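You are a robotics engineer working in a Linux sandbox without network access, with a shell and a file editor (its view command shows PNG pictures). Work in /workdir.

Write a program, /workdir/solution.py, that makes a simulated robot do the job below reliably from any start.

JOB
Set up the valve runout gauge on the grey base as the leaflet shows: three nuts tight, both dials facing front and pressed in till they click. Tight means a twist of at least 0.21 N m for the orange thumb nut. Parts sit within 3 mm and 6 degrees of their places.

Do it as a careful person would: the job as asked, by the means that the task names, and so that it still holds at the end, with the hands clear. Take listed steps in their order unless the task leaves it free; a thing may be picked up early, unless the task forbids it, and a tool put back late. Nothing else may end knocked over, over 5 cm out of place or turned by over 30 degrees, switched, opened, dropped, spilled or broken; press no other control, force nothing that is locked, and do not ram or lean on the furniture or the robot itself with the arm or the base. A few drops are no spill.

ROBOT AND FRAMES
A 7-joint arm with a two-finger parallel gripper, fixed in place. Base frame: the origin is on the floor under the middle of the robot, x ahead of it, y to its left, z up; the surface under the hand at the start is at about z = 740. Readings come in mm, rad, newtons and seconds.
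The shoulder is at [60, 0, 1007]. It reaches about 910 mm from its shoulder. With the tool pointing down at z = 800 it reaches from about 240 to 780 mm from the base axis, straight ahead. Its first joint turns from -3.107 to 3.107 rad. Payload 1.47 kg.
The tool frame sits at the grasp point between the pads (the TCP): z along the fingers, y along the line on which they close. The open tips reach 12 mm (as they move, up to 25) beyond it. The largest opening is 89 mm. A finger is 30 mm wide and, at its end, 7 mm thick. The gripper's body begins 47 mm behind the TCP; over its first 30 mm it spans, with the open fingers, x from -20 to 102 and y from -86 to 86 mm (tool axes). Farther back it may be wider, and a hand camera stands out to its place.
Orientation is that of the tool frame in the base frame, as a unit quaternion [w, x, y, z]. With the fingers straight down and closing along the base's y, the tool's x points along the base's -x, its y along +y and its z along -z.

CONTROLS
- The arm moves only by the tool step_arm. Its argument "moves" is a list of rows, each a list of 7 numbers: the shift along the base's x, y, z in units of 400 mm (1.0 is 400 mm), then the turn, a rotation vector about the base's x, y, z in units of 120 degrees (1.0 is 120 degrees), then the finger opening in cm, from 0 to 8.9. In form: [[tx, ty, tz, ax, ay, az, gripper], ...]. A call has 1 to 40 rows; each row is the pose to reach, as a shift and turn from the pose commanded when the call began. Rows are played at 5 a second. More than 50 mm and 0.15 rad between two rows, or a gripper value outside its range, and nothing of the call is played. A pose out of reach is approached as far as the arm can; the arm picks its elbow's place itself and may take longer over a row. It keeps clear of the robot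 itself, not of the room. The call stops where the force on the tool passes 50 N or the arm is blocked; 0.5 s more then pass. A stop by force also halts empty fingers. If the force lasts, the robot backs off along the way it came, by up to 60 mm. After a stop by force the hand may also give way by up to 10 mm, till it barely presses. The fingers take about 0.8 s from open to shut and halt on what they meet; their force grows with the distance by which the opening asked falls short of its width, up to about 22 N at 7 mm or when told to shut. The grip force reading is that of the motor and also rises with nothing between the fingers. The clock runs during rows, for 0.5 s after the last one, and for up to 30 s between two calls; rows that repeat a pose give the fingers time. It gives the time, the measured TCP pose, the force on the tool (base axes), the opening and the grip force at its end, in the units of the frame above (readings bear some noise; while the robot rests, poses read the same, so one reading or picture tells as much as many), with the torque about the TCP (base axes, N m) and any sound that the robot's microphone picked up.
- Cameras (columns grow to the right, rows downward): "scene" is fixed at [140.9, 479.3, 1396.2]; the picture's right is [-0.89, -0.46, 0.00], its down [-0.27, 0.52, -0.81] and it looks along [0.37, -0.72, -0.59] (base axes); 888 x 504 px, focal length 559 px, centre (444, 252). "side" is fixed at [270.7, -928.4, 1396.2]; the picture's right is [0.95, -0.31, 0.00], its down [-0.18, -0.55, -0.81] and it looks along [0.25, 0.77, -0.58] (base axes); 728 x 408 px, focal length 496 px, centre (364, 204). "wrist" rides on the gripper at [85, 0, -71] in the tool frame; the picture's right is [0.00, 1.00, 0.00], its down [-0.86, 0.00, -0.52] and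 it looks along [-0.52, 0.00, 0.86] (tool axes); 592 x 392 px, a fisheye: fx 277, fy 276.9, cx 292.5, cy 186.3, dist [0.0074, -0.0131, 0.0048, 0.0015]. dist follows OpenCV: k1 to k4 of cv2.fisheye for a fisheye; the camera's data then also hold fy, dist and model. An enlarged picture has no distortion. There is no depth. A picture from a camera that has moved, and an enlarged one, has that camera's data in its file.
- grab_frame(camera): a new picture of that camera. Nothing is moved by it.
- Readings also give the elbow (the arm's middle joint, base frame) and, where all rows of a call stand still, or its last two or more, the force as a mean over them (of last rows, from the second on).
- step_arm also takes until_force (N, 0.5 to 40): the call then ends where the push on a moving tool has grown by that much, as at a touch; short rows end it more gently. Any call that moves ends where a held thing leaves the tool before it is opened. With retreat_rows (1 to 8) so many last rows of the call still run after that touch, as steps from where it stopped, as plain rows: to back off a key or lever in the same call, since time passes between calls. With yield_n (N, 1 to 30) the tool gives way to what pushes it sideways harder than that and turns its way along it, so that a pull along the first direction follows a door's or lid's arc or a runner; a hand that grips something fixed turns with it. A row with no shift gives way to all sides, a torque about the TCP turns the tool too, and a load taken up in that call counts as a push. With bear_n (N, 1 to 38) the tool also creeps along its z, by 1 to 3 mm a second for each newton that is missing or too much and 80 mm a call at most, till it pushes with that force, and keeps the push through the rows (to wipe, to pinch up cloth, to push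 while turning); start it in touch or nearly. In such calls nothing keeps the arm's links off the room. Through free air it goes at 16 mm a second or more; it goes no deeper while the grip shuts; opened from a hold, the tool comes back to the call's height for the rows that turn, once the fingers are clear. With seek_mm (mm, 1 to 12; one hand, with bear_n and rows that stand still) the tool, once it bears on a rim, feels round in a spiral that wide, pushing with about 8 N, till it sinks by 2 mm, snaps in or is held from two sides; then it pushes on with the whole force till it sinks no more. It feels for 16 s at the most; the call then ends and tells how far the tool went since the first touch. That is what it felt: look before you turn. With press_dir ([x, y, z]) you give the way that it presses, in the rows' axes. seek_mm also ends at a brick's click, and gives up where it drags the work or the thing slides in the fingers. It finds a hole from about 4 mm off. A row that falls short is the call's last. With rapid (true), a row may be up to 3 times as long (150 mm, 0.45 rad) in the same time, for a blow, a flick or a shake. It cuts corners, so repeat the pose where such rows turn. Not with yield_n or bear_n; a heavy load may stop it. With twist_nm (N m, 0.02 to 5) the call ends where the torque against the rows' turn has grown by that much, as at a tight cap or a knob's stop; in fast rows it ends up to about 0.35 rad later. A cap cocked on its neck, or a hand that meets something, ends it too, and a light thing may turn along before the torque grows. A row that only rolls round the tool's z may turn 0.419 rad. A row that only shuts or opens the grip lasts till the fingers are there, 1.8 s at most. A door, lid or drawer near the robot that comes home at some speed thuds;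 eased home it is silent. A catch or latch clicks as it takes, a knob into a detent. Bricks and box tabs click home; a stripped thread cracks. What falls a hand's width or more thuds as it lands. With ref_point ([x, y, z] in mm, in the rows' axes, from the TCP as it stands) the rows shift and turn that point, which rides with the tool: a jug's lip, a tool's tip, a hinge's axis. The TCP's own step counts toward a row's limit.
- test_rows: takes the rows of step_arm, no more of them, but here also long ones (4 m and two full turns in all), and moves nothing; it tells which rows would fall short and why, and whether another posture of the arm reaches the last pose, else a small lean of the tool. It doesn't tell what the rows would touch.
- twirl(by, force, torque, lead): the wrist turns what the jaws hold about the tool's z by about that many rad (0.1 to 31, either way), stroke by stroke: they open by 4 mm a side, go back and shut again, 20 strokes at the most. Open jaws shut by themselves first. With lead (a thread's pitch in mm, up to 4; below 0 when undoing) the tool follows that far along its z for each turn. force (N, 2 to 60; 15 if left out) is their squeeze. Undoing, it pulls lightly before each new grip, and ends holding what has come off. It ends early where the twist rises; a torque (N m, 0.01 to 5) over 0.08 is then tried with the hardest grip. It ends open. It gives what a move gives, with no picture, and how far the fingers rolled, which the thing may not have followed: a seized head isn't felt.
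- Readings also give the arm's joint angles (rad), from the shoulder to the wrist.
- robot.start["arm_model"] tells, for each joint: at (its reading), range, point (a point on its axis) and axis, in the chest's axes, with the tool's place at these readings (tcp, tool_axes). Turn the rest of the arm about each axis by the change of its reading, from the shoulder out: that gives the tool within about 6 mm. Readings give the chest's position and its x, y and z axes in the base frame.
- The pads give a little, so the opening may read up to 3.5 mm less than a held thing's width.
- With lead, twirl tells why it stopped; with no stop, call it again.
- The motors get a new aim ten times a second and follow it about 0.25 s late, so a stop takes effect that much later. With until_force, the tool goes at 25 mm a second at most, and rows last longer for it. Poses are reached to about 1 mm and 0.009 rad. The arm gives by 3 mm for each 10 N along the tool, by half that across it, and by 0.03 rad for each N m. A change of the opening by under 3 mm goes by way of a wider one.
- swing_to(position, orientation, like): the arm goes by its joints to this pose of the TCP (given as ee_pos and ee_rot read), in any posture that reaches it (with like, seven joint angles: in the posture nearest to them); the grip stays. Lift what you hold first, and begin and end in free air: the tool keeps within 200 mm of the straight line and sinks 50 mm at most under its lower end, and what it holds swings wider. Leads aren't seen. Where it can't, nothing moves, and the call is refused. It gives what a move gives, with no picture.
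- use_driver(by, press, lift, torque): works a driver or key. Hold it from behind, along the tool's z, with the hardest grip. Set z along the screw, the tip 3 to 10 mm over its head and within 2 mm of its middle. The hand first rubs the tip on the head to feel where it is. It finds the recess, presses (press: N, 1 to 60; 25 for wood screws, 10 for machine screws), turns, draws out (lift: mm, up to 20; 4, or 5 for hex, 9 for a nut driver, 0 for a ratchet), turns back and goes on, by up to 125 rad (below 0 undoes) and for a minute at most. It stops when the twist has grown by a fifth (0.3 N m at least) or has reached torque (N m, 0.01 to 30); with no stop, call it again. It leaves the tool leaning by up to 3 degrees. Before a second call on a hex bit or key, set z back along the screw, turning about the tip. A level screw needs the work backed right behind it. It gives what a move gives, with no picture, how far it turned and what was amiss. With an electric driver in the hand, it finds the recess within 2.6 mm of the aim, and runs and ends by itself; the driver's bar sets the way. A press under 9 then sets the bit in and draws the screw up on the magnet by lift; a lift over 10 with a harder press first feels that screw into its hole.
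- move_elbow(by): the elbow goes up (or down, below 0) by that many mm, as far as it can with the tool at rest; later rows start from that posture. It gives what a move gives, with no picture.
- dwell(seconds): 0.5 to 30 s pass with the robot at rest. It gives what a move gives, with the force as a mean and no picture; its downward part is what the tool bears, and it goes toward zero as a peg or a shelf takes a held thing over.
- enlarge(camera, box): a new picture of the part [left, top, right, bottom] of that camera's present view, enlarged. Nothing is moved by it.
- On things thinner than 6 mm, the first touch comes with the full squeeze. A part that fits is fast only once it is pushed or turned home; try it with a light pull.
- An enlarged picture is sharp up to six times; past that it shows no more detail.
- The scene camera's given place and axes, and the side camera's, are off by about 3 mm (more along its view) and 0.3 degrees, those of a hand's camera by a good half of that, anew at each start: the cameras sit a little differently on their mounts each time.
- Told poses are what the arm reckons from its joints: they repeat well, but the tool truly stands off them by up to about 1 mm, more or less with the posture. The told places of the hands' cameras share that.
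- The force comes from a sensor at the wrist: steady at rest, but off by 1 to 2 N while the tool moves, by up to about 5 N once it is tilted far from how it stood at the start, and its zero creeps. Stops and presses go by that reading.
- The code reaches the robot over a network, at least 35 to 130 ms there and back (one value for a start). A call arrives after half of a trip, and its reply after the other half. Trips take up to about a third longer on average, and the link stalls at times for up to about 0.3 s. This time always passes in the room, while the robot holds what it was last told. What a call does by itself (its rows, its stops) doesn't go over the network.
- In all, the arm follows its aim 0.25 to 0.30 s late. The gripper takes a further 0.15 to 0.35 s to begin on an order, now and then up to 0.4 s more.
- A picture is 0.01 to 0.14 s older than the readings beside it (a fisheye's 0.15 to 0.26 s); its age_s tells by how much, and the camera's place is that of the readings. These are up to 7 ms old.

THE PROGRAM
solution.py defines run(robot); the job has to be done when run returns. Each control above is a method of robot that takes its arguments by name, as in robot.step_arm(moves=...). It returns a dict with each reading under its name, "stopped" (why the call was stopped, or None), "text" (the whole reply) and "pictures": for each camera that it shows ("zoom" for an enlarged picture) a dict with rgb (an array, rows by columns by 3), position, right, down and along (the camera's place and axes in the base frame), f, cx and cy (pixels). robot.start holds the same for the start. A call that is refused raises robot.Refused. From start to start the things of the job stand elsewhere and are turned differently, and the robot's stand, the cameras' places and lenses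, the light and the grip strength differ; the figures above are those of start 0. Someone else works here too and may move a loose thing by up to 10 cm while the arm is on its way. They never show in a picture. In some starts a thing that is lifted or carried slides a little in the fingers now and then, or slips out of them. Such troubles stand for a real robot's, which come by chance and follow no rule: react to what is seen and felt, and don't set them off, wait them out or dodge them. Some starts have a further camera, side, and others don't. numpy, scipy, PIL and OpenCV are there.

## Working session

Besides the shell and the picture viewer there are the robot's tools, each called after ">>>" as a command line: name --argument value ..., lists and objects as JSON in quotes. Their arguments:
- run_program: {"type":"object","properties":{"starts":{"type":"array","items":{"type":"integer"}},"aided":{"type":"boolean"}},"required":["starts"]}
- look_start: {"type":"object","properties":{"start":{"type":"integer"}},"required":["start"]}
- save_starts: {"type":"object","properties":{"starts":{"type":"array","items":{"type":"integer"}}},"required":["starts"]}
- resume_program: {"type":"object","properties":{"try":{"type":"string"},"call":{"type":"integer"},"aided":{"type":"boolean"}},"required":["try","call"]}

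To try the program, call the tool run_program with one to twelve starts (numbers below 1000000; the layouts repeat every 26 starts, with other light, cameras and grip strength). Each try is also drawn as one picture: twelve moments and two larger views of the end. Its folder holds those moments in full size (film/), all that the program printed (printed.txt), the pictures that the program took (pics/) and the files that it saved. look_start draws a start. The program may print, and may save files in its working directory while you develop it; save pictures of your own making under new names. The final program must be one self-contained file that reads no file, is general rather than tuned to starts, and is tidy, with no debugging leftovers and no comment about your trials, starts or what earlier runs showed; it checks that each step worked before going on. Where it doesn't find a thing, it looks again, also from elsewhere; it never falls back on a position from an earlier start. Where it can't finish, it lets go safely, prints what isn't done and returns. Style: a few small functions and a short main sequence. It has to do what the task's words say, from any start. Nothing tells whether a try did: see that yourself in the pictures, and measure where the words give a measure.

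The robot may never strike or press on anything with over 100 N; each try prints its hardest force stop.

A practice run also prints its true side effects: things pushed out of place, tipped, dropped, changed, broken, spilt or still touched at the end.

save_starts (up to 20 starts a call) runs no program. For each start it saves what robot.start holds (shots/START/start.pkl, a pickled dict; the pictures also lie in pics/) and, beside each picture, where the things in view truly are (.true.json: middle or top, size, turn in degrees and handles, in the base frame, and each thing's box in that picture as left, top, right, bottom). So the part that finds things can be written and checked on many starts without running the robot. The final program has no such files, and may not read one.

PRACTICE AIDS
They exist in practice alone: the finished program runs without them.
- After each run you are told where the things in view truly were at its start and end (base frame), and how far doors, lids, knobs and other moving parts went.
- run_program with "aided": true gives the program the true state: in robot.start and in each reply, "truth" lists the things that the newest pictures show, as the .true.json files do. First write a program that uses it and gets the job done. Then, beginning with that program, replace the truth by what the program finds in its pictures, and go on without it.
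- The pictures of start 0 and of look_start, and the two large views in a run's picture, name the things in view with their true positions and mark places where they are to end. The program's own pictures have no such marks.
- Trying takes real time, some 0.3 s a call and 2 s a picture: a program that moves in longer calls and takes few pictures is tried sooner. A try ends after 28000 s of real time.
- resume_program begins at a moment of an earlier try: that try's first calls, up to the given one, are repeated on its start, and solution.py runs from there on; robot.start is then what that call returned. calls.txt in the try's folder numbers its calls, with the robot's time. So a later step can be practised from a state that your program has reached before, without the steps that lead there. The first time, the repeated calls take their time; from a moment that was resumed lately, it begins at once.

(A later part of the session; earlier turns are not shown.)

```bash
cd /workdir && cat src/f_hand.py src/g_survey.py src/z_main.py
```

```text
# ---------------------------------------------------------------- moving and looking

class Mishap(Exception):
    """A step went wrong and may be tried again."""


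# A held thing, its pose in the tool's frame and its width between the pads.
Load = collections.namedtuple("Load", "thing pose width")


class Hand:
    """The arm, its gripper and its camera."""

    def __init__(self, robot):
        self.robot, self.lens = robot, robot.start["pictures"]["wrist"]
        self.mount_error, self.balance, self.load, self.clicked = np.eye(4), None, None, False
        self.note(robot.start)
        self.opening = self.gap

    def note(self, reply):
        self.reply, self.gap = reply, reply["finger_gap"]
        self.joints, self.force = np.array(reply["joint angles"]), np.array(reply["contact_force"])
        self.tool = shift(reply["ee_pos"])
        self.tool[:3, :3] = Rotation.from_quat(np.roll(reply["ee_rot"], -1)).as_matrix()
        self.clicked |= bool(re.search("heard:.*(snap|click)", reply["text"]))
        if self.load and self.gap < self.load.width * 0.75 - 2:
            self.load = None
            raise Mishap("it slipped out of the fingers")

    def play(self, poses, rest=0, **options):
        """Runs through the poses; tells whether the arm got to the last one."""
        poses = list(poses) or [self.tool]
        poses += poses[-1:] * rest
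        scale = np.repeat([400, math.radians(120)], 3)
        for first in range(0, len(poses), 40):
            part = poses[first:first + 40]
            rows = [[*map(float, difference(T, self.tool) / scale), min(float(self.opening) / 10, 8.9)]
                    for T in part]
            self.note(self.robot.step_arm(moves=rows, **options))
            miss = difference(part[-1], self.tool)
            if self.reply["stopped"] or norm(miss[:3]) > 5 or norm(miss[3:]) > 0.06:
                return False
        return True

    def move(self, goal, step=40.0, **options):
        return self.play(line(self.tool, goal, step), **options)

    def grip(self, opening):
        self.opening, self.load = opening, None
        self.play([], rest=2)

    def untwist(self):
        """Brings the elbow back over the line from shoulder to wrist, high above the bench."""
        start = to_polar(self.tool)
        top = np.r_[start[:2], max(start[2], 1000), start[3:]]
        self.play(sweep(start, top, np.r_[top[0], min(top[1], 520), top[2:]]))
        posture = np.array([start[0], 0.3, 0, 1.6, 0, 1.2, wrists(self.tool)[3]])
        with contextlib.suppress(self.robot.Refused):
            self.note(self.robot.swing_to(position=self.reply["ee_pos"],
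                                          orientation=self.reply["ee_rot"], like=posture.tolist()))

    def routes(self, goal):
        """Ways to goal as (up, across, down), the lowest and straightest first."""
        start, end = to_polar(self.tool), to_polar(goal)
        wound = lambda angle, near: angle + math.tau * round((near - angle) / math.tau)
        start[5] = wound(start[5], self.joints[6] + self.joints[4] * max(math.cos(self.joints[5]), 0))
        roll = wrists(goal)[3]
        if abs(wound(roll, start[5])) < math.pi + 0.03:
            roll = wound(roll, start[5])
        end[5] = wound(end[5], roll)
        for rise, radius in sorted(itertools.product(range(0, 300, 25), (900, 600, 480)),
                                   key=lambda way: way[0] - way[1] / 4):
            height = min(max(start[2], end[2]) + rise, max(start[2], end[2], 1150))
            tops = [np.r_[p[0], r, height, p[3:]] for p in (start, end)
                    for r in (p[1], min(p[1], radius))]
            yield sweep(start, tops[0]), sweep(*tops[:2], *tops[:1:-1]), sweep(tops[2], end)

    def bulk(self, opening):
        """Boxes that hold the hand and its load while the fingers go to the opening."""
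        gaps = sorted((self.gap, self.gap if self.load else opening))
        boxes = np.vstack([hand_boxes(0, gaps[1]), hand_boxes(0, gaps[0])[:4]])
        if self.load:
            corners = apply(self.load.pose, self.load.thing.shape.vertices)
            corners = np.vstack([corners, corners * (1, -1, 1)])
            boxes = np.vstack([boxes, [(corners.min(0), corners.max(0))]])
        return boxes

    def travel(self, goal, points, opening=0):
        """Takes the hand to goal over everything on the bench; tells whether it got there."""
        for again in (False, True):
            if again or abs(self.joints[2]) > (1.5 if self.load else 0.8):
                self.untwist()
            boxes = self.bulk(opening)
            up, across, down = next(
                (route for route in self.routes(goal)
                 if all(bench_room(T, boxes) > 15 and room(T, boxes, points) > 15 for T in route[1])),
                ([], [], []))
            if len(up) > 1 or up and up[0][2, 3] > self.tool[2, 3] + 2:
                self.play(up)
            self.opening = opening
            if self.play(across + across[-1:] + down, rest=4) and norm(difference(goal, self.tool)[:3]) < 30:
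                return True
        return False

    def look(self, target=None, half=150):
        """A square picture of the hand camera about the target, half pixels to each side of it."""
        middle = np.array([self.lens["cx"], self.lens["cy"]])
        if target is not None:
            sight = apply(inv(self.tool @ CAMERA), target)
            aside = norm(sight[:2]) + 1e-6
            middle += sight[:2] / aside * self.lens["f"] * math.atan2(aside, sight[2])
        middle = np.clip(middle, half, np.array(self.lens["rgb"].shape[1::-1]) - half).astype(int)
        reply = self.robot.enlarge(camera="wrist", box=np.r_[middle - half, middle + half].tolist())
        view = View(reply["pictures"]["zoom"], self.tool, self.gap, self.mount_error, self.balance)
        log("look", view=view)  # DEV
        self.balance = view.balance
        return view


def viewpoint(target, distance, heading, tilt):
    """The tool pose from which the hand camera looks at target; tilt 31 looks straight down."""
    return (shift(target) @ turn(Z, heading) @ DOWN @ turn(Y, tilt)
            @ shift(-apply(CAMERA, (0, 0, distance))))


def best_viewpoint(target, distance, inner):
    """An easy pose for a look at target from above, with the wrist toward the spot inner."""
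    tilts, headings = np.mgrid[31:0:-10, 0:360:30].reshape(2, -1)
    tools = np.array([viewpoint(target, distance, h, t) for h, t in zip(headings, tilts)])
    wrist, far = wrists(tools)[:2]
    cost = np.minimum(strain(tools), far / 50) + (31 - tilts) / 12 + norm(wrist[:, :2] - inner, axis=1) / 150
    return within_reach(tools[cost.argmin()])


# ---------------------------------------------------------------- surveying the bench

COUNTS = dict(holder=1, rest=1, vee=2, stop=1, arm=2, nut=3, roller=1, brass=1, dial=2, black=1, valve=1)
BARE, TAPE = ((33, 80), (0.11, 0.34), (0.3, 9)), ((38, 56), (0.3, 1), (0.62, 9))
WORKPLACE = 360.0   # how far the parts are laid out to either side of the base's middle
# Two rounds of spots to look at: x, and y from the base's middle.
ROUNDS = [[(460, -300), (700, -300), (720, -100), (460, -100), (460, 100), (720, 100), (700, 300), (460, 300)],
          [(380, 200), (590, 300), (780, 200), (590, 0), (380, 0), (380, -200), (590, -300), (780, -200)]]


def find_base(hand):
    """Finds the base, and how the hand camera truly sits."""
    for y in (0, -150, 150):
        hand.travel(best_viewpoint((600, y, BENCH), 510, (300, y)), np.zeros((0, 3)), 89)
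        views = [hand.look(half=170)]
        sure, pose = (search("base", views, []) or [(0, None)])[0]
        if sure > 0.75:
            break
    else:
        return None
    base = Thing("base", pose)
    for heading in (100, 0, -100):
        hand.travel(within_reach(viewpoint(apply(pose, (5, -30, 30)), 260, heading, 10)), base.skin, 89)
        views.append(hand.look())
    hand.mount_error = calibrate(base, views)
    log("base", base.pose, "mount", hand.mount_error)  # DEV
    return base


def surest(kind, found, scene):
    """Of the found (sureness, pose) pairs, the best ones for the things that the scene lacks."""
    rated, taken, picked = [], scene.of_kind(kind), []
    for sure, T in found:
        thing = Thing(kind, T)
        astray = abs(thing.centre[1] - scene.base.centre[1]) > WORKPLACE
        rated.append((sure - 0.2 * astray - 0.06 * scene.doubts(thing), thing))
    for sure, thing in sorted(rated, key=lambda pair: -pair[0]):
        if len(taken) < COUNTS[kind] and not any(thing.overlaps(other) for other in taken):
            taken.append(thing)
            picked.append((sure, thing))
    return picked


def candidates(kind, scene, views, hints):
    """The likeliest things of the kind, with their sureness. hints are poses to try first."""
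    keeper, places = KEEPERS.get(kind, (None, []))
    hints = hints + [thing.pose @ place for thing in scene.of_kind(keeper) for place in places]
    near = lambda T: best_views(views, apply(T, SHAPES[kind].centre))
    found = [judge(kind, T, near(T), scene.things, FLAT) for T in hints]
    lacking = COUNTS[kind] - len(scene.of_kind(kind))
    certain = lambda: sum(sure > 0.9 for sure, _ in surest(kind, found, scene)) == lacking
    for usual in (True, False):
        if not certain():
            found += search(kind, views, scene.things, usual)
    if not certain():
        found += [propped(kind, sure, T, near(T), scene.things)
                  for sure, T in sorted(found, key=lambda pair: -pair[0])[:5]]
    return surest(kind, found, scene)


def add_missing(scene, views, hints, least):
    """Adds to the scene what it lacks and the views show."""
    for kind, count in COUNTS.items():
        if len(scene.of_kind(kind)) < count:
            poses = [thing.pose for thing in hints if thing.kind == kind]
            for sure, thing in candidates(kind, scene, views, poses):
                log("found" if sure > least else "cand", kind, sure, thing.pose)  # DEV
                if sure > least:
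                    scene.things.append(thing)


def find_clutter(scene, views):
    """Points that fill whatever else stands on the bench: no view shows bare bench behind them."""
    middle = scene.base.centre[1]
    cells = np.mgrid[310:930:7, middle - 520:middle + 520:7, BENCH + 5:BENCH + 110:8].transpose(1, 2, 3, 0)
    free, strange = np.zeros((2, *cells.shape[:3]), bool)
    for view in views:
        pixels = view.project(cells)[0]
        shown, bare = view.shows(pixels), view.coloured(BARE) | view.coloured(TAPE)
        bare = cv2.morphologyEx(bare.astype(np.uint8), cv2.MORPH_OPEN, np.ones((5, 5))) > 0
        known = np.any([view.silhouette(thing.shape, thing.pose, 4) for thing in scene.things], axis=0)
        free |= shown & view.at(bare, pixels)
        strange |= shown & ~view.at(bare | known, pixels)
    filled = strange & ~free
    filled[..., 0] = cv2.morphologyEx(filled[..., 0].astype(np.uint8), cv2.MORPH_OPEN, np.ones((2, 2)))
    points = cells[np.logical_and.accumulate(filled, axis=2)]
    return points[cKDTree(scene.points()[:, :2]).query(points[:, :2])[0] > 9]


def survey(hand, scene):
    """Finds anew all that lies loose, the valve too till the roller holds it down."""
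    points, middle, views = scene.points(), scene.base.centre[1], []
    clamped = any(roller.seated for roller in scene.of_kind("roller"))
    loose = [thing for thing in scene.things
             if thing.kind in COUNTS and (not thing.seated or thing.kind == "valve" and not clamped)]
    scene.things, scene.clutter = scene.others(*loose), np.zeros((0, 3))
    for spots, least in zip(ROUNDS, (0.75, 0.58)):
        for x, y in spots:
            hand.travel(best_viewpoint((x, middle + y, BENCH), 370, (500, middle)), points, 89)
            views.append(hand.look())
        if not scene.of_kind("leaflet"):
            scene.things.append(find_leaflet(scene.base, views))
            log("leaflet", scene.things[-1].pose)  # DEV
        add_missing(scene, views, loose, least)
        if all(len(scene.of_kind(kind)) == count for kind, count in COUNTS.items()):
            break
    for old, valve in itertools.product(loose, scene.of_kind("valve")):
        if old.seated and abs(apply(old.pose, (-65 * Y, 65 * Y)) - apply(valve.pose, (-65 * Y, 65 * Y))).max() < 2.5:
            valve.pose, valve.seated = old.pose, True
    scene.clutter = find_clutter(scene, views)
    log("clutter", len(scene.clutter))  # DEV


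def run(robot):
    hand, tries, trouble = Hand(robot), collections.Counter(), "it doesn't stay in its place"
    base = find_base(hand)
    if not base:
        print("Nothing is fitted: the grey base isn't in sight.")
        return
    scene = Scene(base)
    while (seats := scene.open_seats()) and tries[len(seats)] < 10:
        tries[len(seats)] += 1
        try:
            advance(hand, scene)
        except Mishap as mishap:
            trouble = str(mishap)
            log("MISHAP", trouble)  # DEV
    with contextlib.suppress(Mishap):
        if hand.load:
            set_down(hand, scene)
    hand.move(within_reach(shift(0, 0, 100) @ hand.tool))
    if seats:
        print(f"Not fitted: {', '.join(kind for kind, _ in seats)} ({trouble}).")
```

```bash
cd /workdir && cat src/h_work.py; cat dev/m_dev.py dev/build.py dev/brief.py
```

```text
# ---------------------------------------------------------------- taking and setting parts

PITCH, TIGHT = 1.25, 0.32       # the nuts' thread (mm) and the twist that they get (N m)
# How far short of its seat a part is set down, to be screwed or pushed home from there.
LEAD_IN = {"nut": (0, 0, 8), "valve": (0, 3, 0)}


def best_fit(shape, guesses, views, spread, margin, **options):
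    """The fit from the first guess, unless a fit from another is better by the margin."""
    first = fit(shape, guesses[0], views, spread, **options)
    others = [fit(shape, guess, views, spread, **options) for guess in guesses[1:] if first[1] + margin < 1]
    away = lambda T: norm(apply(T, shape.vertices) - apply(guesses[0], shape.vertices), axis=1).mean()
    return max([pair for pair in others if pair[1] > first[1] + margin],
               key=lambda pair: pair[1] - 0.006 * away(pair[0]), default=first)


def side_views(hand, scene, thing):
    """A further view for the valve, which the gripping hand sees only along its stem."""
    if thing.kind != "valve":
        return []
    across = math.degrees(math.atan2(thing.pose[1, 0], thing.pose[0, 0]))
    tools = np.array([viewpoint(thing.centre, 230, across + side, 0) for side in (0, 180)])
    hand.travel(within_reach(tools[np.argmin(wrists(tools)[1] + 50 * abs(wrists(tools)[3]))]), scene.points(), 89)
    return [hand.look(thing.centre)]


def confirm(scene, thing, views):
    """Corrects the pose of a loose thing by close views of it."""
    others = scene.others(thing)
    guesses = [shift(x, y, 0) @ thing.pose for x, y in itertools.product((0, -7, 7), repeat=2)]
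    pose = best_fit(thing.shape, guesses, views, (4, 4, 0.7, 1, 1, 5), 0.04, blockers=solids(others))[0]
    sure, pose = judge(thing.kind, pose, views, others, (0.5,) * 6, (0.8,))
    if thing.kind == "dial":
        sure, pose = propped(thing.kind, sure, pose, views, others)
    log("confirm", thing.kind, sure, difference(pose, thing.pose), draw=[(thing.shape, pose)])  # DEV
    if sure < max(0.64, 0.8 - 0.08 * scene.doubts(thing)):
        scene.misses.append(thing)
        raise Mishap("it isn't where it was seen")
    thing.pose = pose


def find_in_hand(hand, view, margin=0.15):
    """Corrects the pose of the load, which may have slid or turned between the pads."""
    thing, held = hand.load[:2]
    pads = shift(0, 0, fingertip(hand.gap) - 8)
    guesses = [hand.tool @ shift(x, 0, z) @ pads @ turn(Y, angle) @ inv(pads) @ held
               for x, z, angle in itertools.product((0, -7, 7), (0, -7, 7), (0, -14, 14))]
    twist = 3 if thing.kind == "dial" else 0.4
    pose, share = best_fit(thing.shape, guesses, [view], (3, 0.5, 2, twist, 4, twist), margin, axes=hand.tool)
    log("held", share, difference(inv(hand.tool) @ pose, held), draw=[(thing.shape, pose)])  # DEV
    if share < 0.4:
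        raise Mishap("it doesn't sit in the fingers as it should")
    thing.pose, hand.load = pose, hand.load._replace(pose=inv(hand.tool) @ pose)


def take(hand, scene, step):
    """Grips a thing as planned and lifts it, unless it has moved so that a new plan is due."""
    thing, planned, back = step.thing, step.thing.pose, shift(0, 0, -HOVER)
    views = side_views(hand, scene, thing)
    if not hand.travel(step.tool @ back, scene.points(), step.opening):
        raise Mishap("the hand didn't get to it")
    confirm(scene, thing, views + [hand.look(thing.centre)])
    tool = thing.pose @ inv(planned) @ step.tool
    if norm((tool - step.tool)[:3, 3]) > 4 or norm(rotvec(tool @ inv(step.tool))) > 0.1:
        return
    above = tool @ shift(0, 0, 10 - HOVER)
    if hand.play(line(hand.tool, above) + line(above, tool, 5), rest=1, until_force=6):
        hand.grip(0)
    log("gripped", hand.gap, step.width, hand.force, difference(hand.tool, tool))  # DEV
    if not hand.opening and -3.5 < hand.gap - step.width < 2.5:
        slack = (inv(hand.tool) @ tool)[:3, 3] * (1, 0, 1)
        hand.load = Load(thing, shift(slack) @ step.held, step.width)
        lifted = within_reach(shift(0, 0, max(45, thing.lift + 10)) @ hand.tool)
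        if hand.move(lifted, 5, rest=3, until_force=15) or not hand.reply["stopped"]:
            return
    hand.grip(step.opening)
    hand.move(hand.tool @ back)
    raise Mishap("the grip failed")


def line_up(hand, scene, place, margin):
    """Brings the load over the place and sees both. Returns the pose that the load is to take."""
    thing, owner, target = hand.load.thing, place.owner, place.pose
    tool, points = target @ inv(hand.load.pose), scene.points(thing)
    if not hand.travel(within_reach(shift(0, 0, place.lift + 12) @ tool), points):
        raise Mishap("the hand didn't get to its place")
    view = hand.look(target[:3, 3] + place.lift * Z)
    if thing.kind != "valve":
        find_in_hand(hand, view, margin)
    if owner:
        seen, share = fit(owner.shape, owner.pose, [view], (1.5, 1.5, 1, 0.1, 0.1, 2), solids(scene.others(owner)))
        log("owner", share, difference(seen, owner.pose), draw=[(owner.shape, seen)])  # DEV
        if 0 < share < 0.45:
            raise Mishap("its place isn't as it was seen")
        mouth = target[:3, 3] + (place.lift - (61 if thing.kind == "dial" else 0)) * Z
        target = shift(apply(seen @ inv(owner.pose), mouth) - mouth) @ target
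    tool, boxes = target @ inv(hand.load.pose), hand_boxes(hand.gap, hand.gap)
    if min(room(tool, boxes, points), bench_room(tool, boxes) + 1) < 0.1 or wrists(tool)[1] > REACH + 6:
        raise Mishap("it has slid too far in the fingers")
    return target


def lower(hand, seated, lift, force):
    """Lowers the tool toward the pose seated while it makes headway; returns the height left."""
    heights = np.r_[np.arange(lift + 2, max(lift - 6, 4), -1.5), np.arange(lift - 6, 4, -5),
                    np.arange(4, -4, -1.5)]
    free, left = hand.force, hand.tool[2, 3] - seated[2, 3]
    for _ in range(6):
        before = left
        hand.play([shift(0, 0, h) @ seated for h in heights[heights < left]], until_force=force)
        left = hand.tool[2, 3] - seated[2, 3]
        log("lowered", difference(hand.tool, seated), hand.force - free)  # DEV
        if left < 1.5 or before - left < 0.7:
            break
        seated = shift((hand.tool - seated)[:2, 3] + 0.15 * (hand.force - free)[:2], 0) @ seated
    return left


def slide_in(hand, target, lift):
    """Sets the load down at target, feeling for the way in if it stands on a rim."""
    seated, kind = target @ inv(hand.load.pose), hand.load.thing.kind
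    hand.move(shift(0, 0, lift + 5) @ seated, rest=2)
    left = lower(hand, seated, lift, 7 if lift and kind not in LEAD_IN else 3)
    if left > max(2.2, lift - 6) and lift and kind != "valve":
        hand.play([], rest=2, bear_n=8, seek_mm=3, press_dir=[0, 0, -1])
        log("sought", difference(hand.tool, seated), hand.force)  # DEV
        left = lower(hand, shift((hand.tool - seated)[:2, 3], 0) @ seated, lift, 7)
    return left


def resists(hand):
    """Whether the load holds against a light pull."""
    start = hand.tool
    hand.move(shift(0, 0, 4) @ start, 0.8, until_force=3)
    fast = bool(hand.reply["stopped"])
    hand.move(start, 1)
    return fast


def screw_on(hand, target):
    """Starts the held nut on its thread by a turn under a light push, then twirls it tight."""
    axis = shift((hand.tool @ hand.load.pose)[:3, 3])
    spun = lambda start, degrees: [axis @ turn(-Z, angle) @ inv(axis) @ start
                                   for angle in np.linspace(0, degrees, 2 + int(abs(degrees) / 7.5))[1:]]
    hand.play(spun(hand.tool, min(0, -60 - math.degrees(hand.joints[6]))))
    hand.play(spun(hand.tool, 200), bear_n=3)
    if not resists(hand):
        raise Mishap("the thread didn't catch")
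    axis = (hand.tool @ hand.load.pose)[:2, 3]
    hand.grip(38)
    roll = math.degrees(math.atan2(hand.tool[1, 0], hand.tool[0, 0]))
    hand.move(shift(axis, hand.tool[2, 3]) @ turn(Z, roll) @ DOWN, rest=1)
    for _ in range(6):
        hand.note(hand.robot.twirl(by=31, force=15, torque=TIGHT, lead=PITCH))
        if hand.reply["stopped"]:
            break
    return "torque asked" in (hand.reply["stopped"] or "")


def press_home(hand, target):
    """Presses the held dial into its collet till it clicks."""
    for force in (15, 28):
        if not hand.clicked:
            left = (hand.tool @ hand.load.pose - target)[2, 3]
            hand.move(shift(0, 0, -left - 9) @ hand.tool, 1.5, until_force=force)
            log("pressed", difference(hand.tool @ hand.load.pose, target))  # DEV
    return hand.clicked or resists(hand)


def push_to_anvil(hand, target):
    """Slides the held valve along the vees till its tip touches the stop."""
    start = shift(0, 0, 0.7) @ hand.tool
    hand.play([start] + line(start, shift(-9 * target[:3, 1]) @ start, 0.7), until_force=3)
    log("pushed", difference(hand.tool, start), hand.force)  # DEV
    return True


def inspect(hand, scene, thing, final):
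    """Looks where the thing has come to rest; tells whether that is where it was put."""
    target, views = thing.pose, [hand.look(thing.centre)]
    views += side_views(hand, scene, thing) if final else []
    guesses = [shift(0, 0, height) @ target for height in (0, 4, 8, 12)]
    spread = (1.5, 1.5, 3, 3, 3, 4) if thing.kind != "valve" or final else FLAT
    thing.pose, share = best_fit(thing.shape, guesses, views, spread, 0.1, blockers=solids(scene.others(thing)))
    miss = difference(thing.pose, target)
    log("inspect", share, miss, draw=[(thing.shape, thing.pose)])  # DEV
    if share < 0.5:
        raise Mishap("it isn't where it was put")
    return norm(miss[:3]) < 2.7 and norm(miss[3:]) < math.radians(6)


def put(hand, scene, place):
    """Sets the load in its place, screws or pushes it home if it needs that, and lets go."""
    thing, width = hand.load.thing, hand.load.width
    finish = place.final and {"nut": screw_on, "dial": press_home, "valve": push_to_anvil}.get(thing.kind)
    lead = shift(LEAD_IN.get(thing.kind, (0, 0, 0)) if place.final else (0, 0, 0))
    lift, hand.clicked = place.lift - (lead[2, 3]), False
    for margin in (0.15, 0.05, 0):
        target = line_up(hand, scene, place, margin)
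        left = slide_in(hand, target @ lead, lift)
        if left < (8 if finish is press_home else 4 if thing.kind == "valve" or not lift else 2.5):
            break
        hand.move(shift(0, 0, lift + 8 - left) @ hand.tool, 10)
    else:
        raise Mishap("it doesn't go in")
    home = finish(hand, target) if finish else True
    hand.grip(min(width + SPARE, 89))
    hand.move(hand.tool @ shift(0, 0, -HOVER), 20, rest=4)
    thing.pose, thing.lift = target, place.lift
    if inspect(hand, scene, thing, place.final) and home and place.final:
        thing.pose, thing.seated = place.pose, True


def set_down(hand, scene):
    """Sets the load down on the free bench, in the grip it has."""
    thing, held, width = hand.load
    thing.pose, opening = hand.tool @ held, min(width + SPARE, 89)
    step = plan_aside(thing, scene, Grips(inv(held)[None], *np.array([[width], [opening], [0]])))
    if step and not step.place.owner:
        pose = step.place.pose
    else:
        pose = laid(thing.kind, shift(-thing.pose[:3, 3]) @ thing.pose, 0, free_spot(thing, scene))
    tool = pose @ inv(held)
    hand.travel(shift(0, 0, 25) @ tool, scene.points(thing))
    hand.move(shift(0, 0, -8) @ tool, 2, until_force=4)
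    hand.grip(opening)
    hand.move(hand.tool @ shift(0, 0, -HOVER), 20)
    thing.pose = pose


def advance(hand, scene):
    """Does one carry toward the first empty seat. After a mishap the bench is surveyed anew."""
    if hand.load:
        set_down(hand, scene)
    if scene.stale:
        survey(hand, scene)
    scene.stale = True
    step = next_step(*scene.open_seats()[0], scene)
    take(hand, scene, step)
    if hand.load:
        if step.thing.kind != "valve":
            find_in_hand(hand, hand.look(hand.tool[:3, 3]))
        put(hand, scene, step.place)
    scene.stale = False


# ---- development wrapper
import pickle, base64, time, traceback, os
np.set_printoptions(precision=2, suppress=True, linewidth=200)
_S = dict(calls=0, view=None, rgb=None, file=None, t0=time.time())
def _fmt(a):
    if isinstance(a, np.ndarray) and a.shape == (4, 4):
        return '<%s %s>' % (a[:3, 3].round(1), Rotation.from_matrix(a[:3, :3]).as_rotvec(degrees=True).round(1))
    if isinstance(a, np.ndarray) and a.shape == (6,):
        return '[%s | %s]' % (' '.join('%.2f' % x for x in a[:3]), ' '.join('%.2f' % x for x in np.degrees(a[3:])))
    if isinstance(a, float): return '%.2f' % a
    return str(a)
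def log(*a, view=None, draw=None):
    if _S['file'] is None: _S['file'] = open('log.txt', 'w')
    print(_S['calls'], *map(_fmt, a), file=_S['file'], flush=True)
    if view is not None:
        _S['view'] = view; _S['pic'] = _S['calls']
        _S.setdefault('views', {})[_S['calls']] = dict(pose=view.pose, tool=view.tool, gap=_S['gap'], balance=view.balance, draw=[], truth=_S.get('truth'))
    if draw:
        names = {id(s): k for k, s in SHAPES.items()}
        _S['views'][_S['pic']]['draw'] += [(a[0], names[id(s)], T) for s, T in draw]
    if draw or view is not None: pickle.dump(_S['views'], open('views.pkl', 'wb'))
class Spy:
    def __init__(self, robot): self.robot, self.start, self.Refused = robot, robot.start, robot.Refused
    def __getattr__(self, name):
        def call(**k):
            r = getattr(self.robot, name)(**k); _S['calls'] += 1
            if 'finger_gap' in r: _S['gap'] = r['finger_gap']
            if r.get('truth') and name == 'enlarge': _S['truth'] = r['truth']
            if name not in ('enlarge', 'test_rows'):
                extra = [l for l in r['text'].split('\n') if not l.startswith(('t:', 'ee_', 'contact_force', 'torque', 'finger_gap', 'grip_force', 'joint a', 'elbow', 'chest', 'joints allow', 'mean force'))]
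                extra = [l.split('; the commanded')[0].replace('the force on the tool changed by as much as was asked', 'FORCE') for l in extra]
                log('   .', name, len(k.get('moves', [])), {a: b for a, b in k.items() if a != 'moves'} or '', 't', r['t'], r['ee_pos'], 'F', r['contact_force'], 'T', r['torque'], 'gap', r['finger_gap'], 'q', np.round(r['joint angles'], 1), ' '.join(extra))
            return r
        return call
_advance = advance
def advance(hand, scene):
    states = _S.setdefault('states', {}); index = len(states)
    states[index] = dict(call=_S['calls'], things=[(t.kind, t.pose, t.seated) for t in scene.things], clutter=scene.clutter,
        load=hand.load and (scene.things.index(hand.load.thing), hand.load.pose, hand.load.width),
        mount=hand.mount_error, balance=hand.balance, stale=scene.stale, opening=hand.opening, lens={k: v for k, v in hand.lens.items() if k != 'rgb'})
    pickle.dump(states, open('states.pkl', 'wb'))
    log('=== state', index, scene.open_seats()[0][0], 'real', round(time.time() - _S['t0']))
    _advance(hand, scene)
_run = run
def run(robot):
    global find_base, SEATS, Scene
    _S['t0'] = time.time()
    if STATE:
        st = pickle.loads(base64.b64decode(STATE)); _S['calls'] = st['call']; _S['gap'] = robot.start['finger_gap']
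        robot.start.setdefault('pictures', {})['wrist'] = dict(st['lens'], rgb=np.zeros((392, 592, 3)))
        def find_base(hand):
            things = [Thing(k, T) for k, T, _ in st['things']]
            for t, s in zip(things, st['things']): t.seated = s[2]
            scene = _Scene(things[0]); scene.things, scene.clutter = things, st['clutter']
            hand.mount_error, hand.balance, hand.opening, scene.stale = st['mount'], st['balance'], st['opening'], st.get('stale', False)
            if st.get('load'): hand.load = Load(things[st['load'][0]], *st['load'][1:])
            return scene
        _Scene = Scene
        Scene = lambda base: base
    SEATS = SEATS[:LIMIT]
    try: _run(Spy(robot))
    except Exception: log(traceback.format_exc()); print(traceback.format_exc()[-200:])
    log('end real', round(time.time() - _S['t0']))
#!/usr/bin/env python3
# build.py            -> final program;  build.py dev [run_folder index] [limit=N] [extra=file]
import sys,glob,pickle,base64,subprocess
src=''.join(open(f).read() for f in sorted(glob.glob('/workdir/src/*.py')))
opts=dict(a.split('=') for a in sys.argv[1:] if '=' in a); args=[a for a in sys.argv[1:] if '=' not in a]
if args:
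    state=None
    if len(args)>1:
        st=pickle.load(open(glob.glob(f'/workdir/runs/{args[1]}*')[0]+'/states.pkl','rb'))[int(args[2])]; state=base64.b64encode(pickle.dumps(st)); print('resume at call',st['call'])
    if 'extra' in opts: src+=open(opts['extra']).read()
    src+=open('/workdir/dev/m_dev.py').read()+f'STATE={state!r}\nLIMIT={opts.get("limit",99)}\n'
else:
    src=''.join(l for l in src.splitlines(True) if not l.rstrip().endswith('# DEV'))
open('/workdir/solution.py','w').write(src)
subprocess.run(['python3','-B','-c','import solution'],cwd='/workdir')
#!/usr/bin/env python3
# brief.py run_prefix... : only the unusual lines of a log
import sys,glob,re
import numpy as np
for a in sys.argv[1:]:
  for f in sorted(glob.glob(f'/workdir/runs/{a}*/log.txt')):
    print('##',f.split('/')[-2]); out=[]; t=0
    for l in open(f):
        w=l.split()
        if len(w)<2: continue
        if w[1]=='.':
            t=float(w[w.index('t')+1])
            m=re.search(r'heard:[^.;]*',l)
            if m and 'snap' not in m[0]: out.append(f'{w[0]} {m[0].strip()}')
            if 'left the tool' in l or 'blocked' in l or '50 N' in l: out.append(w[0]+' '+l[l.index('gap'):].strip()[:200])
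            continue
        v=re.search(r'\[([-\d. ]+)\|([-\d. ]+)\]',l)
        if v: d,r=(np.array(x.split(),float) for x in v.groups()); s='[%s|%s]'%(' '.join('%.1f'%x for x in d),' '.join('%.0f'%x for x in r))
        k=w[1]
        if k=='===': out.append(f'\n{w[0]} #{w[3]} {w[4]} t{t:.0f}:')
        elif k=='found':
            if float(w[3])<0.8: out.append(f'{w[0]} found {w[2]} {w[3]} '+l[l.index('<'):l.index(']')+1])
        elif k=='confirm':
            if float(w[3])<0.85 or abs(d).max()>2: out.append(f'{w[0]} confirm {w[2]} {w[3]} {s}')
        elif k=='held':
            if float(w[2])<0.6 or abs(d).max()>2.2 or abs(r).max()>3: out.append(f'{w[0]} held {w[2]} {s}')
        elif k=='owner':
            if float(w[2])<0.85 or abs(d).max()>1.3: out.append(f'{w[0]} owner {w[2]} {s}')
        elif k=='inspect':
            if float(w[2])<0.85 or abs(d).max()>1.5 or abs(r).max()>4.2: out.append(f'{w[0]} inspect {w[2]} {s}')
        elif k=='lowered':
            if abs(d[2])>1.8: out.append(f'{w[0]} low {d[2]:.1f}')
        elif k=='gripped':
            if abs(float(w[2])-float(w[3]))>1: out.append(f'{w[0]} gap {w[2]}/{w[3]}')
        elif k in('look','plan','clutter','base','leaflet'): pass
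        elif k=='end': out.append(f'\n{l.strip()} t{t:.0f}')
        else: out.append(l.strip()[:160])
    txt='; '.join(out).replace('; \n','\n').replace(':;',':')
    print(re.sub(r'\n\d+ #(\d+) (\w+) t\d+:(?=\n)',r' |\1 \2',txt))
```

```bash
cd /workdir && ls runs | tail -12; python3 dev/brief.py 016_start2 016_start1 | cut -c1-1200
```

```text
011_start0
012_start4
013_start4
014_start4
015_start0
015_start12
015_start4
015_start7
016_start1
016_start2
016_start3
016_start4
## 016_start2

11 #0 stop t32: 36 gap 0.00 q [ 0.1  0.5  0.4  2.  -0.2  0.8  2.1] stopped in row 9: the held thing left the tool; 36 MISHAP it slipped out of the fingers
36 #1 stop t120: 64 gap 0.00 q [-0.3  0.7  0.1  1.5 -0.   1.   1.4] stopped in row 16: the held thing left the tool; 64 MISHAP it slipped out of the fingers
64 #2 stop t193: 82 cand stop 0.31 <[493.2 447.4 740. ] [-0.  -0.   2.4]>; 98 cand stop 0.29 <[494.3 447.8 740. ] [-0.   0.   4.4]>; 98 MISHAP it isn't on the bench
98 #3 stop t269: 117 cand stop 0.31 <[493.4 447.7 740. ] [-0.  -0.   2.4]>; 134 cand stop 0.29 <[494.2 447.6 740. ] [-0.  -0.   3.8]>; 134 MISHAP it isn't on the bench
134 #4 stop t356: 153 cand stop 0.32 <[493.4 447.8 740. ] [-0.  -0.   2.6]>; 170 cand stop 0.31 <[493.7 506.5 739.7] [ -2.4  -7.9 169.2]>; 170 MISHAP it isn't on the bench
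170 #5 stop t440: 189 cand stop 0.31 <[493.4 447.3 740. ] [-0.  -0.   0.8]>; 205 cand stop 0.30 <[494.3 447.7 740. ] [-0. -0.  3.]>; 205 MISHAP it isn't on the bench
205 #6 stop t546: 224 cand stop 0.31 <[493.2 447.7 740. ] [-0.  -0.   2.4]>; 240 cand stop 0.29 <[494.  447.6 740. ] [-0.  -0.   3.8]>; 240 MISHAP it isn't on the bench
240 #7 stop t645: 259 cand stop 0.32 <[493.4 447.8 740. ] [-0.  -0.   2.6]>; 276 cand stop 0.29 <[493.3 507.8 738.7] [ 5.7  0.  -5.9]>; 276 MISHAP it isn't on the bench
276 #8 stop t729: 295 cand stop 0.31 <[493.3 447.6 740. ] [-0.  -0.   2.6]>; 312 cand stop 0.29 <[494.2 447.6 740. ] [-0.  -0.   4.4]>; 312 MISHAP it isn't on the bench
312 #9 stop t812: 331 cand stop 0.31 <[493.3 447.8 740. ] [-0.  -0.   2.3]>; 348 cand stop 0.31 <[493.4 507.7 738.7] [ 5.6 -0.3 -6.2]>; 348 MISHAP it isn't on the bench
349 end real 1632 t901
## 016_start1

9 #0 stop t27: 26 found rest 0.76 <[651.5 129.4 743.7]; 37 low 8.6 |1 vee
56 #2 vee t157: 68 low 9.4
72 #3 valve t186: 85 low 2.1; 87 pushed [-0.20 -4.20 -0.10 | 0.00 0.00 0.08] [ 0.3  0.9 -0.7] |4 roller |5 nut
130 #6 black t444: 141 low 38.7
145 #7 brass t479: 147 confirm brass 0.66 [-0.3 0.7 -0.3|-0 -0 0]; 147 MISHAP it isn't where it was seen
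147 #8 brass t486: 168 confirm brass 0.77 [-0.1 0.8 -0.4|-0 -0 0]; 175 MISHAP it has slid too far in the fingers
175 #9 brass t556: 210 MISHAP it has slid too far in the fingers
210 #10 brass t643: 245 MISHAP it has slid too far in the fingers |11 brass
283 #12 arm t835: 295 low 12.7
299 #13 arm t865: 313 inspect 0.99 [0.5 -0.1 1.5|-1 -2 -0] |14 nut |15 nut |16 dial
374 #17 dial t1318: 378 gap 40.30/42; 389 inspect 0.96 [-0.1 0.1 1.8|-0 -1 -1] |18 dial
405 end real 2705 t1383
```

```bash
cd /workdir && sed -n 1,400p runs/016_start2/log.txt | awk '$1>=26 && $1<=70' | cut -c1-330
```

```text
26    . step_arm 21  t 67.10 [688.4, 23.0, 1005.8] F [0.0, 0.0, -0.8] T [0.02, -0.06, 0.0] gap 88.70 q [-0.3  0.2  0.3  1.8  0.4  0.7 -0.8] 
27 look
28    . step_arm 11  t 70.20 [682.0, 211.0, 1006.0] F [0.0, -0.3, -1.3] T [0.12, -0.07, 0.01] gap 88.70 q [-0.1  0.4  0.4  1.6  0.3  0.8 -1. ] 
29 look
30    . step_arm 14  t 73.90 [478.0, 210.5, 1004.7] F [-0.2, -0.6, -1.7] T [0.18, 0.03, -0.04] gap 88.70 q [-0.3  0.1  0.6  1.9  0.5  1.4 -2. ] 
31 look
31 leaflet <[795.5 -31.5 740. ] [ 0.   1.  -1.8]>
31 found holder 0.94 <[ 498.8 -273.5  739.9] [ 0.1 -0.1  0. ]>
31 found rest 0.84 <[631.8 155.2 740.2] [  0.   -0.1 -11.1]>
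31 found vee 0.99 <[529.7 -47.2 740. ] [-0.   0.  56.5]>
31 found vee 0.97 <[ 420.  -166.3  739.9] [  0.    0.1 147.3]>
31 found stop 0.91 <[552.5 206.1 740. ] [-0.  -0.   1.7]>
31 found arm 0.97 <[564.6  80.7 740. ] [-0.   0.  72.8]>
31 found arm 0.93 <[700.7 180.8 740. ] [  0.    0.  109.3]>
31 found nut 1.00 <[ 661.8 -308.3  740. ] [-0.  -0.   0.1]>
31 found nut 1.00 <[ 577.2 -263.1  740. ] [ 0. -0.  0.]>
31 found nut 1.00 <[ 715.6 -185.8  740.1] [-0.  -0.  -0.1]>
31 found roller 0.93 <[682.5 268.7 739. ] [   1.2    1.9 -177.3]>
31 found brass 0.98 <[ 543.7 -108.6  740. ] [ 0.  -0.  -0.2]>
31 found dial 0.95 <[491.   69.6 748.3] [ 118.    17.9 -118. ]>
31 found dial 0.92 <[ 609.4 -418.9  748.2] [ 93.9  49.3 -93.9]>
31 found black 0.90 <[ 804.5 -288.1  740. ] [-0.  -0.   0.1]>
31 found valve 1.06 <[631.1 152.4 765.2] [ -0.   -0.1 -11.2]>
31 clutter 1336
31 plan stop 5.62 steps 1 tested 2 w 44 54.00 polar [ -0.  -0. 111.] [ 0. -0. 77.] grip [ 0.  0. 28.]
32    . step_arm 37  t 112.00 [552.3, 205.1, 828.8] F [0.2, -0.2, 0.0] T [0.02, 0.02, -0.01] gap 54.00 q [ 0.1  0.4  0.4  2.  -0.2  0.8  2.1] 
33 look
33 confirm stop 0.96 [-0.55 0.40 -0.52 | 0.65 -0.05 -0.26]
34    . step_arm 13 {'until_force': 6} t 115.90 [552.1, 207.2, 767.7] F [0.2, -0.2, 0.1] T [0.02, 0.02, -0.01] gap 54.00 q [ 0.1  0.5  0.3  2.  -0.2  0.7  2.1] 
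35    . step_arm 3  t 118.10 [551.9, 207.0, 768.0] F [-0.1, -0.5, 0.1] T [0.06, -0.03, 0.0] gap 43.90 q [ 0.1  0.5  0.3  2.  -0.2  0.7  2.1] 
35 gripped 43.90 44 [-0.1 -0.5  0.1] [-0.03 0.82 0.07 | -0.16 0.25 0.04]
36    . step_arm 12 {'until_force': 15} t 120.50 [552.2, 207.2, 805.1] F [0.0, 0.0, -0.1] T [-0.01, -0.01, -0.01] gap 0.00 q [ 0.1  0.5  0.4  2.  -0.2  0.8  2.1] stopped in row 9: the held thing left the tool
36 MISHAP it slipped out of the fingers
36 === state 1 stop real 267
37    . step_arm 5  t 123.00 [551.9, 206.9, 1004.6] F [0.2, -0.1, -0.1] T [-0.01, 0.02, 0.01] gap 0.00 q [ 0.   0.2  0.4  1.7 -0.1  1.3  2. ] 
38    . step_arm 19  t 128.20 [477.8, -327.7, 1005.9] F [0.2, -0.3, 0.5] T [0.06, 0.01, -0.04] gap 88.70 q [-0.3  0.2 -0.1  1.8 -0.5  1.3  1.8] 
39 look
40    . step_arm 14  t 131.80 [682.6, -328.0, 1005.6] F [0.5, -0.5, 0.4] T [0.08, 0.08, -0.02] gap 88.70 q [-0.5  0.5  0.1  1.4 -0.5  0.8  0.9] 
41 look
42    . step_arm 11  t 134.80 [689.0, -140.7, 1005.8] F [0.8, -0.5, 1.0] T [0.1, 0.15, -0.01] gap 88.70 q [-0.4  0.3  0.3  1.8 -0.4  0.6  0.6] 
43 look
44    . step_arm 22  t 140.10 [490.8, -141.2, 1004.9] F [0.1, -0.5, -0.5] T [0.04, 0.03, -0.04] gap 88.70 q [-0.3  0.3  0.1  1.6 -0.4  1.7  2.5] 
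45 look
46    . step_arm 40  t 149.20 [491.3, 23.7, 1005.9] F [-0.3, -1.0, -1.0] T [0.16, 0.01, -0.08] gap 88.70 q [-0.8  0.3  0.8  1.6  0.1  1.7 -2.5] 
47    . step_arm 4  t 150.70 [490.3, 23.4, 1004.9] F [-0.4, -0.9, -1.1] T [0.15, 0.01, -0.07] gap 88.70 q [-0.8  0.3  0.8  1.6  0.   1.7 -2.5] 
48 look
49    . step_arm 1  t 151.70 [490.3, 23.5, 1004.9] F [-0.4, -0.9, -1.0] T [0.15, 0.02, -0.08] gap 88.70 q [-0.8  0.3  0.8  1.6  0.   1.7 -2.5] 
50    . swing_to 0 {'position': [490.3, 23.5, 1004.9], 'orientation': [-0.261, 0.249, 0.93, 0.068], 'like': [0.054327153706473855, 0.3, 0.0, 1.6, 0.0, 1.2, -2.627940772427607]} t 153.20 [490.8, 23.2, 1005.2] F [-0.3, -1.0, -0.7] T [0.14, -0.03, -0.09] gap 88.70 q [-0.3  0.3  0.3  1.6  0.2  1.8 -2.7] 
51    . step_arm 21  t 158.00 [689.0, 23.2, 1005.3] F [0.2, -0.5, -0.4] T [0.07, 0.0, 0.03] gap 88.70 q [-0.1  0.2  0.1  1.8  0.4  0.7 -0.8] 
52 look
53    . step_arm 10  t 160.90 [681.7, 210.7, 1005.2] F [0.0, -0.6, -1.3] T [0.16, -0.05, 0.02] gap 88.70 q [-0.   0.4  0.3  1.6  0.4  0.8 -1. ] 
54 look
55    . step_arm 13  t 164.30 [477.4, 210.3, 1005.0] F [-0.3, -0.6, -1.4] T [0.17, 0.01, -0.05] gap 88.70 q [-0.2  0.1  0.4  1.9  0.5  1.4 -2. ] 
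56 look
56 found holder 0.95 <[ 498.9 -273.4  739.8] [ 0.1 -0.2  0. ]>
56 found rest 0.85 <[632.  155.5 740.5] [ -0.   -0.2 -11.2]>
56 found vee 0.99 <[529.7 -47.2 740. ] [-0.   0.  56.4]>
56 found vee 0.97 <[ 420.1 -166.4  739.9] [  0.    0.2 147.2]>
56 found stop 0.92 <[553.1 206.1 739.5] [ 0.6 -0.1  2.2]>
56 found arm 0.98 <[564.6  80.6 740.1] [-0.1  0.1 72.8]>
56 found arm 0.93 <[700.8 180.9 740. ] [  0.    0.  109.3]>
56 found nut 1.00 <[ 661.9 -308.4  740. ] [-0.  -0.   0.1]>
56 found nut 1.00 <[ 577.3 -263.   740.1] [ 0. -0. -0.]>
56 found nut 1.00 <[ 715.8 -185.9  740.2] [-0.  -0.  -0.1]>
56 found roller 0.98 <[682.5 268.8 739.2] [   1.1    1.9 -177.2]>
56 found brass 0.97 <[ 543.8 -108.8  740.1] [ 0.  -0.  -0.2]>
56 found dial 0.95 <[491.3  69.4 748.3] [ 118.1   17.9 -118. ]>
56 found dial 0.91 <[ 609.5 -418.7  748.2] [ 94.   49.2 -94. ]>
56 found black 0.91 <[ 804.4 -288.3  740.1] [-0.  -0.   0.3]>
56 found valve 1.06 <[631.2 152.5 765.6] [ -0.1  -0.2 -11.3]>
56 clutter 1333
56 plan stop 5.70 steps 1 tested 2 w 44 54.00 polar [  1.  -0. 110.] [ 0. -0. 77.] grip [ 0.  0. 28.]
57    . step_arm 37  t 179.10 [553.3, 205.0, 828.7] F [-0.2, -0.1, -0.2] T [0.01, -0.03, -0.01] gap 53.60 q [ 0.2  0.4  0.2  2.  -0.1  0.8  2. ] 
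58 look
58 confirm stop 0.98 [-0.83 0.52 -0.31 | 0.05 -0.05 -0.18]
59    . step_arm 12 {'until_force': 6} t 182.50 [552.1, 206.2, 767.3] F [0.2, -0.5, 0.1] T [0.07, 0.02, 0.0] gap 53.60 q [ 0.2  0.5  0.2  2.  -0.2  0.6  2. ] 
60    . step_arm 3  t 184.70 [552.3, 206.3, 767.6] F [0.2, -0.6, -0.4] T [0.08, 0.03, 0.0] gap 43.90 q [ 0.2  0.5  0.2  2.  -0.2  0.7  2. ] 
60 gripped 43.90 44 [ 0.2 -0.6 -0.4] [0.15 0.00 -0.05 | -0.16 0.16 -0.05]
61    . step_arm 12 {'until_force': 15} t 187.80 [552.1, 206.6, 812.4] F [-0.1, 0.1, -1.2] T [-0.03, -0.02, -0.01] gap 43.90 q [ 0.2  0.4  0.2  2.  -0.1  0.8  2. ] 
62 look
62 held 0.98 [-0.88 0.36 0.52 | 0.03 0.70 0.05]
63    . step_arm 2  t 189.10 [551.4, 206.3, 862.4] F [-0.3, -0.5, -2.1] T [0.07, -0.03, -0.01] gap 43.90 q [ 0.2  0.3  0.2  1.9 -0.1  0.9  2. ] 
64    . step_arm 17  t 192.70 [678.8, -140.9, 808.5] F [0.1, -0.3, -0.1] T [0.03, 0.0, 0.0] gap 0.00 q [-0.3  0.7  0.1  1.5 -0.   1.   1.4] stopped in row 16: the held thing left the tool
64 MISHAP it slipped out of the fingers
64 === state 2 stop real 397
65    . step_arm 5  t 195.20 [679.1, -141.4, 1004.8] F [-0.1, -0.3, 0.0] T [0.03, -0.03, 0.0] gap 0.00 q [-0.3  0.6  0.1  1.1 -0.   1.4  1.3] 
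66    . step_arm 13  t 199.20 [477.6, -327.3, 1006.4] F [0.1, -0.8, 0.6] T [0.14, -0.01, -0.04] gap 88.70 q [-0.2  0.2 -0.2  1.8 -0.5  1.3  1.8] 
67 look
68    . step_arm 14  t 202.80 [682.5, -328.2, 1005.5] F [0.4, -0.3, 1.0] T [0.1, 0.09, -0.03] gap 88.70 q [-0.4  0.5 -0.   1.4 -0.4  0.8  0.9] 
69 look
70    . step_arm 11  t 205.90 [689.1, -140.6, 1005.2] F [0.6, -0.3, 0.6] T [0.06, 0.11, -0.01] gap 88.70 q [-0.3  0.2  0.2  1.8 -0.4  0.6  0.6] 
```

```bash
cd /workdir && awk '$1>=145 && $1<=176' runs/016_start1/log.txt | grep -v -E 'found|look$' | awk '$1<=147 || $1>=166' | cut -c1-260; echo; grep -E "plan brass|plan black" runs/016_start*/log.txt | cut -c1-200; cat dev/shown.py
```

```text
145 inspect 1.00 [-0.25 -0.19 -0.62 | 0.14 -0.61 0.02]
145 === state 7 brass real 1010
145 plan brass 7.51 steps 1 tested 1768 w 20 30.00 polar [-23. -20.  49.] [ 20. -22. -42.] grip [-11.  -0.  42.]
146    . step_arm 19  t 486.20 [539.9, -391.5, 833.6] F [-0.2, -1.6, 0.0] T [0.19, -0.04, 0.03] gap 29.90 q [ 0.   0.6 -0.7  1.9 -0.1  0.5  1.2] 
147 confirm brass 0.66 [-0.26 0.66 -0.35 | -0.04 -0.02 0.00]
147 MISHAP it isn't where it was seen
147 === state 8 brass real 1022
166 clutter 1407
166 plan brass 7.51 steps 1 tested 1724 w 20 30.00 polar [-23. -20.  49.] [ 20. -22. -42.] grip [-11.  -0.  42.]
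167    . step_arm 37  t 541.60 [539.8, -390.8, 833.5] F [-0.7, -1.5, -0.1] T [0.17, -0.11, 0.07] gap 30.40 q [-0.4  0.5 -0.2  1.9 -0.6  0.6  1.5] 
168 confirm brass 0.77 [-0.14 0.82 -0.36 | -0.04 -0.00 0.00]
169    . step_arm 13 {'until_force': 6} t 545.20 [539.4, -420.1, 780.5] F [-0.2, -1.7, -0.3] T [0.18, -0.05, 0.03] gap 30.40 q [-0.4  0.7 -0.3  1.8 -0.6  0.5  1.5] 
170    . step_arm 3  t 546.80 [539.6, -420.1, 780.7] F [0.2, -1.9, 0.2] T [0.22, -0.07, 0.04] gap 19.50 q [-0.4  0.7 -0.2  1.8 -0.6  0.5  1.5] 
170 gripped 19.50 20 [ 0.2 -1.9  0.2] [0.11 0.08 -0.56 | -0.18 0.27 -0.27]
171    . step_arm 12 {'until_force': 15} t 549.90 [539.7, -420.7, 826.2] F [-0.2, -1.3, -1.4] T [0.14, -0.06, 0.03] gap 19.50 q [-0.5  0.6 -0.2  1.8 -0.6  0.6  1.5] 
172 held 0.98 [-1.09 0.50 1.08 | 0.22 0.28 0.13]
173    . step_arm 3  t 551.50 [539.6, -420.6, 913.7] F [-0.7, -1.5, -1.3] T [0.18, -0.12, 0.07] gap 19.50 q [-0.5  0.4 -0.2  1.8 -0.6  0.7  1.3] 
174    . step_arm 22  t 556.50 [714.8, -134.6, 888.4] F [-0.6, 1.3, -0.5] T [-0.21, -0.04, -0.09] gap 19.50 q [-0.9  0.7  0.7  1.7 -0.1  0.5 -0.8] 
175 held 1.00 [-1.29 -0.31 -0.03 | -0.07 0.18 -0.04]
175 owner 0.97 [-0.22 0.49 -0.12 | 0.03 0.04 -0.03]
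175 MISHAP it has slid too far in the fingers
175 === state 9 brass real 1152
175 plan brass 5.21 steps 1 tested 2 w 20.00 30.00 polar [ 28. -10. -72.] [-26.  14. 117.] grip [ 0. 10. 43.]
176    . step_arm 1  t 557.80 [714.9, -134.7, 914.0] F [-0.6, 1.5, -0.6] T [-0.22, -0.05, -0.11] gap 19.50 q [-0.9  0.6  0.8  1.7 -0.1  0.6 -0.8] 

runs/016_start1/log.txt:130 plan black 7.96 steps 1 tested 1856 w 20 30.00 polar [ 14.  -6. -67.] [  1. -15.  -4.] grip [ 7.  0. 69.]
runs/016_start1/log.txt:145 plan brass 7.51 steps 1 tested 1768 w 20 30.00 polar [-23. -20.  49.] [ 20. -22. -42.] grip [-11.  -0.  42.]
runs/016_start1/log.txt:166 plan brass 7.51 steps 1 tested 1724 w 20 30.00 polar [-23. -20.  49.] [ 20. -22. -42.] grip [-11.  -0.  42.]
runs/016_start1/log.txt:175 plan brass 5.21 steps 1 tested 2 w 20.00 30.00 polar [ 28. -10. -72.] [-26.  14. 117.] grip [ 0. 10. 43.]
runs/016_start1/log.txt:198 plan brass 7.50 steps 1 tested 1322 w 20 30.00 polar [-30.  -1. -92.] [ 20. -22. 138.] grip [-11.   0.  42.]
runs/016_start1/log.txt:210 plan brass 5.33 steps 1 tested 2 w 20.00 30.00 polar [ 20. -23. 138.] [ -27.  -17. -123.] grip [-10.   6.  42.]
runs/016_start1/log.txt:236 plan brass 7.50 steps 1 tested 1322 w 20 30.00 polar [-27.  14. -62.] [ 20. -22. 138.] grip [-11.   0.  42.]
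runs/016_start1/log.txt:245 plan brass 5.15 steps 1 tested 2 w 20.00 30.00 polar [ 19. -21. 138.] [-26.  13. -63.] grip [ 0. 10. 41.]
runs/016_start1/log.txt:268 plan brass 7.50 steps 1 tested 1322 w 20 30.00 polar [ -25.  -16. -123.] [ 20. -22. 138.] grip [-11.   0.  42.]
runs/016_start3/log.txt:171 plan black 7.96 steps 1 tested 1894 w 20 30.00 polar [-13.   7. 118.] [  1. -15.  -4.] grip [ 7.  0. 69.]
runs/016_start3/log.txt:186 plan brass 7.50 steps 1 tested 1324 w 20 30.00 polar [ -24.  -18. -126.] [ 20. -22. 138.] grip [-11.   0.  42.]
runs/016_start3/log.txt:195 plan brass 5.13 steps 1 tested 2 w 20.00 30.00 polar [ 19. -21. 138.] [-27.  11. -68.] grip [ 0. 10. 42.]
runs/016_start3/log.txt:217 plan brass 7.50 steps 1 tested 1324 w 20 30.00 polar [29.  5. 79.] [ 20. -22. 138.] grip [-11.   0.  42.]
runs/016_start4/log.txt:135 plan black 7.96 steps 1 tested 1830 w 20 30.00 polar [  13.    7. -118.] [  1. -15.  -4.] grip [ 7.  0. 69.]
runs/016_start4/log.txt:149 plan brass 7.50 steps 1 tested 1312 w 20 30.00 polar [ 25. -16. 122.] [ 20. -22. 138.] grip [-11.   0.  42.]
runs/016_start4/log.txt:158 plan brass 5.10 steps 1 tested 2 w 20.00 30.00 polar [ -28.   -5. -101.] [28. -2. 93.] grip [-5. -8. 42.]
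runs/016_start4/log.txt:181 plan brass 7.50 steps 1 tested 1312 w 20 30.00 polar [ -27.  -12. -114.] [ 20. -22. 138.] grip [-11.   0.  42.]
# shown.py run_prefix call... : overlays of the logged fits (env S=size, RAW=1, Z=zoom)
from data import *
class Run:
    def __init__(s,name):
        s.f=glob.glob(f'/workdir/runs/{name}*')[0]; s.V=pickle.load(open(s.f+'/views.pkl','rb'))
        s.pics={int(p.split('/')[-1][:-9]):p for p in glob.glob(s.f+'/pics/*zoom.png')}
        ps=[s.pics[k] for k in sorted(s.pics)]; at=lambda p: np.array(json.load(open(p[:-3]+'json'))['position'])
        while norm(at(ps[0])-s.V[min(s.V)]['pose'][:3,3])>8: ps.pop(0)
        s.pics=dict(zip(sorted(s.V),ps))
    def view(s,c):
        V=s.V[c]; v=mkview(s.pics[c],V['gap'],balance=V['balance'],tool=V['tool']); v.pose=V['pose']; return v
if __name__=='__main__':
    size=int(os.environ.get('S',500)); ims=[]; zoom=float(os.environ.get('Z',1))
    for a in sys.argv[1:]:
        if '_' in a or a.startswith('0'): r=Run(a); continue
        c=int(a); v=r.view(c); items=[(SHAPES[k],T) for _,k,T in r.V[c]['draw']]
        if zoom>1: im=overlay(v,items[:1],crop=(592,592),scale=zoom)
        else: im=overlay(v,items) if items and not os.environ.get('RAW') else v.rgb[:,:,::-1].copy()
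        cv2.putText(im,str(c),(5,20),0,0.7,(255,255,255),2); ims.append(cv2.resize(im,(size,size),interpolation=cv2.INTER_AREA))
    grid(ims,min(len(ims),1500//size),'/tmp/a.png')
```

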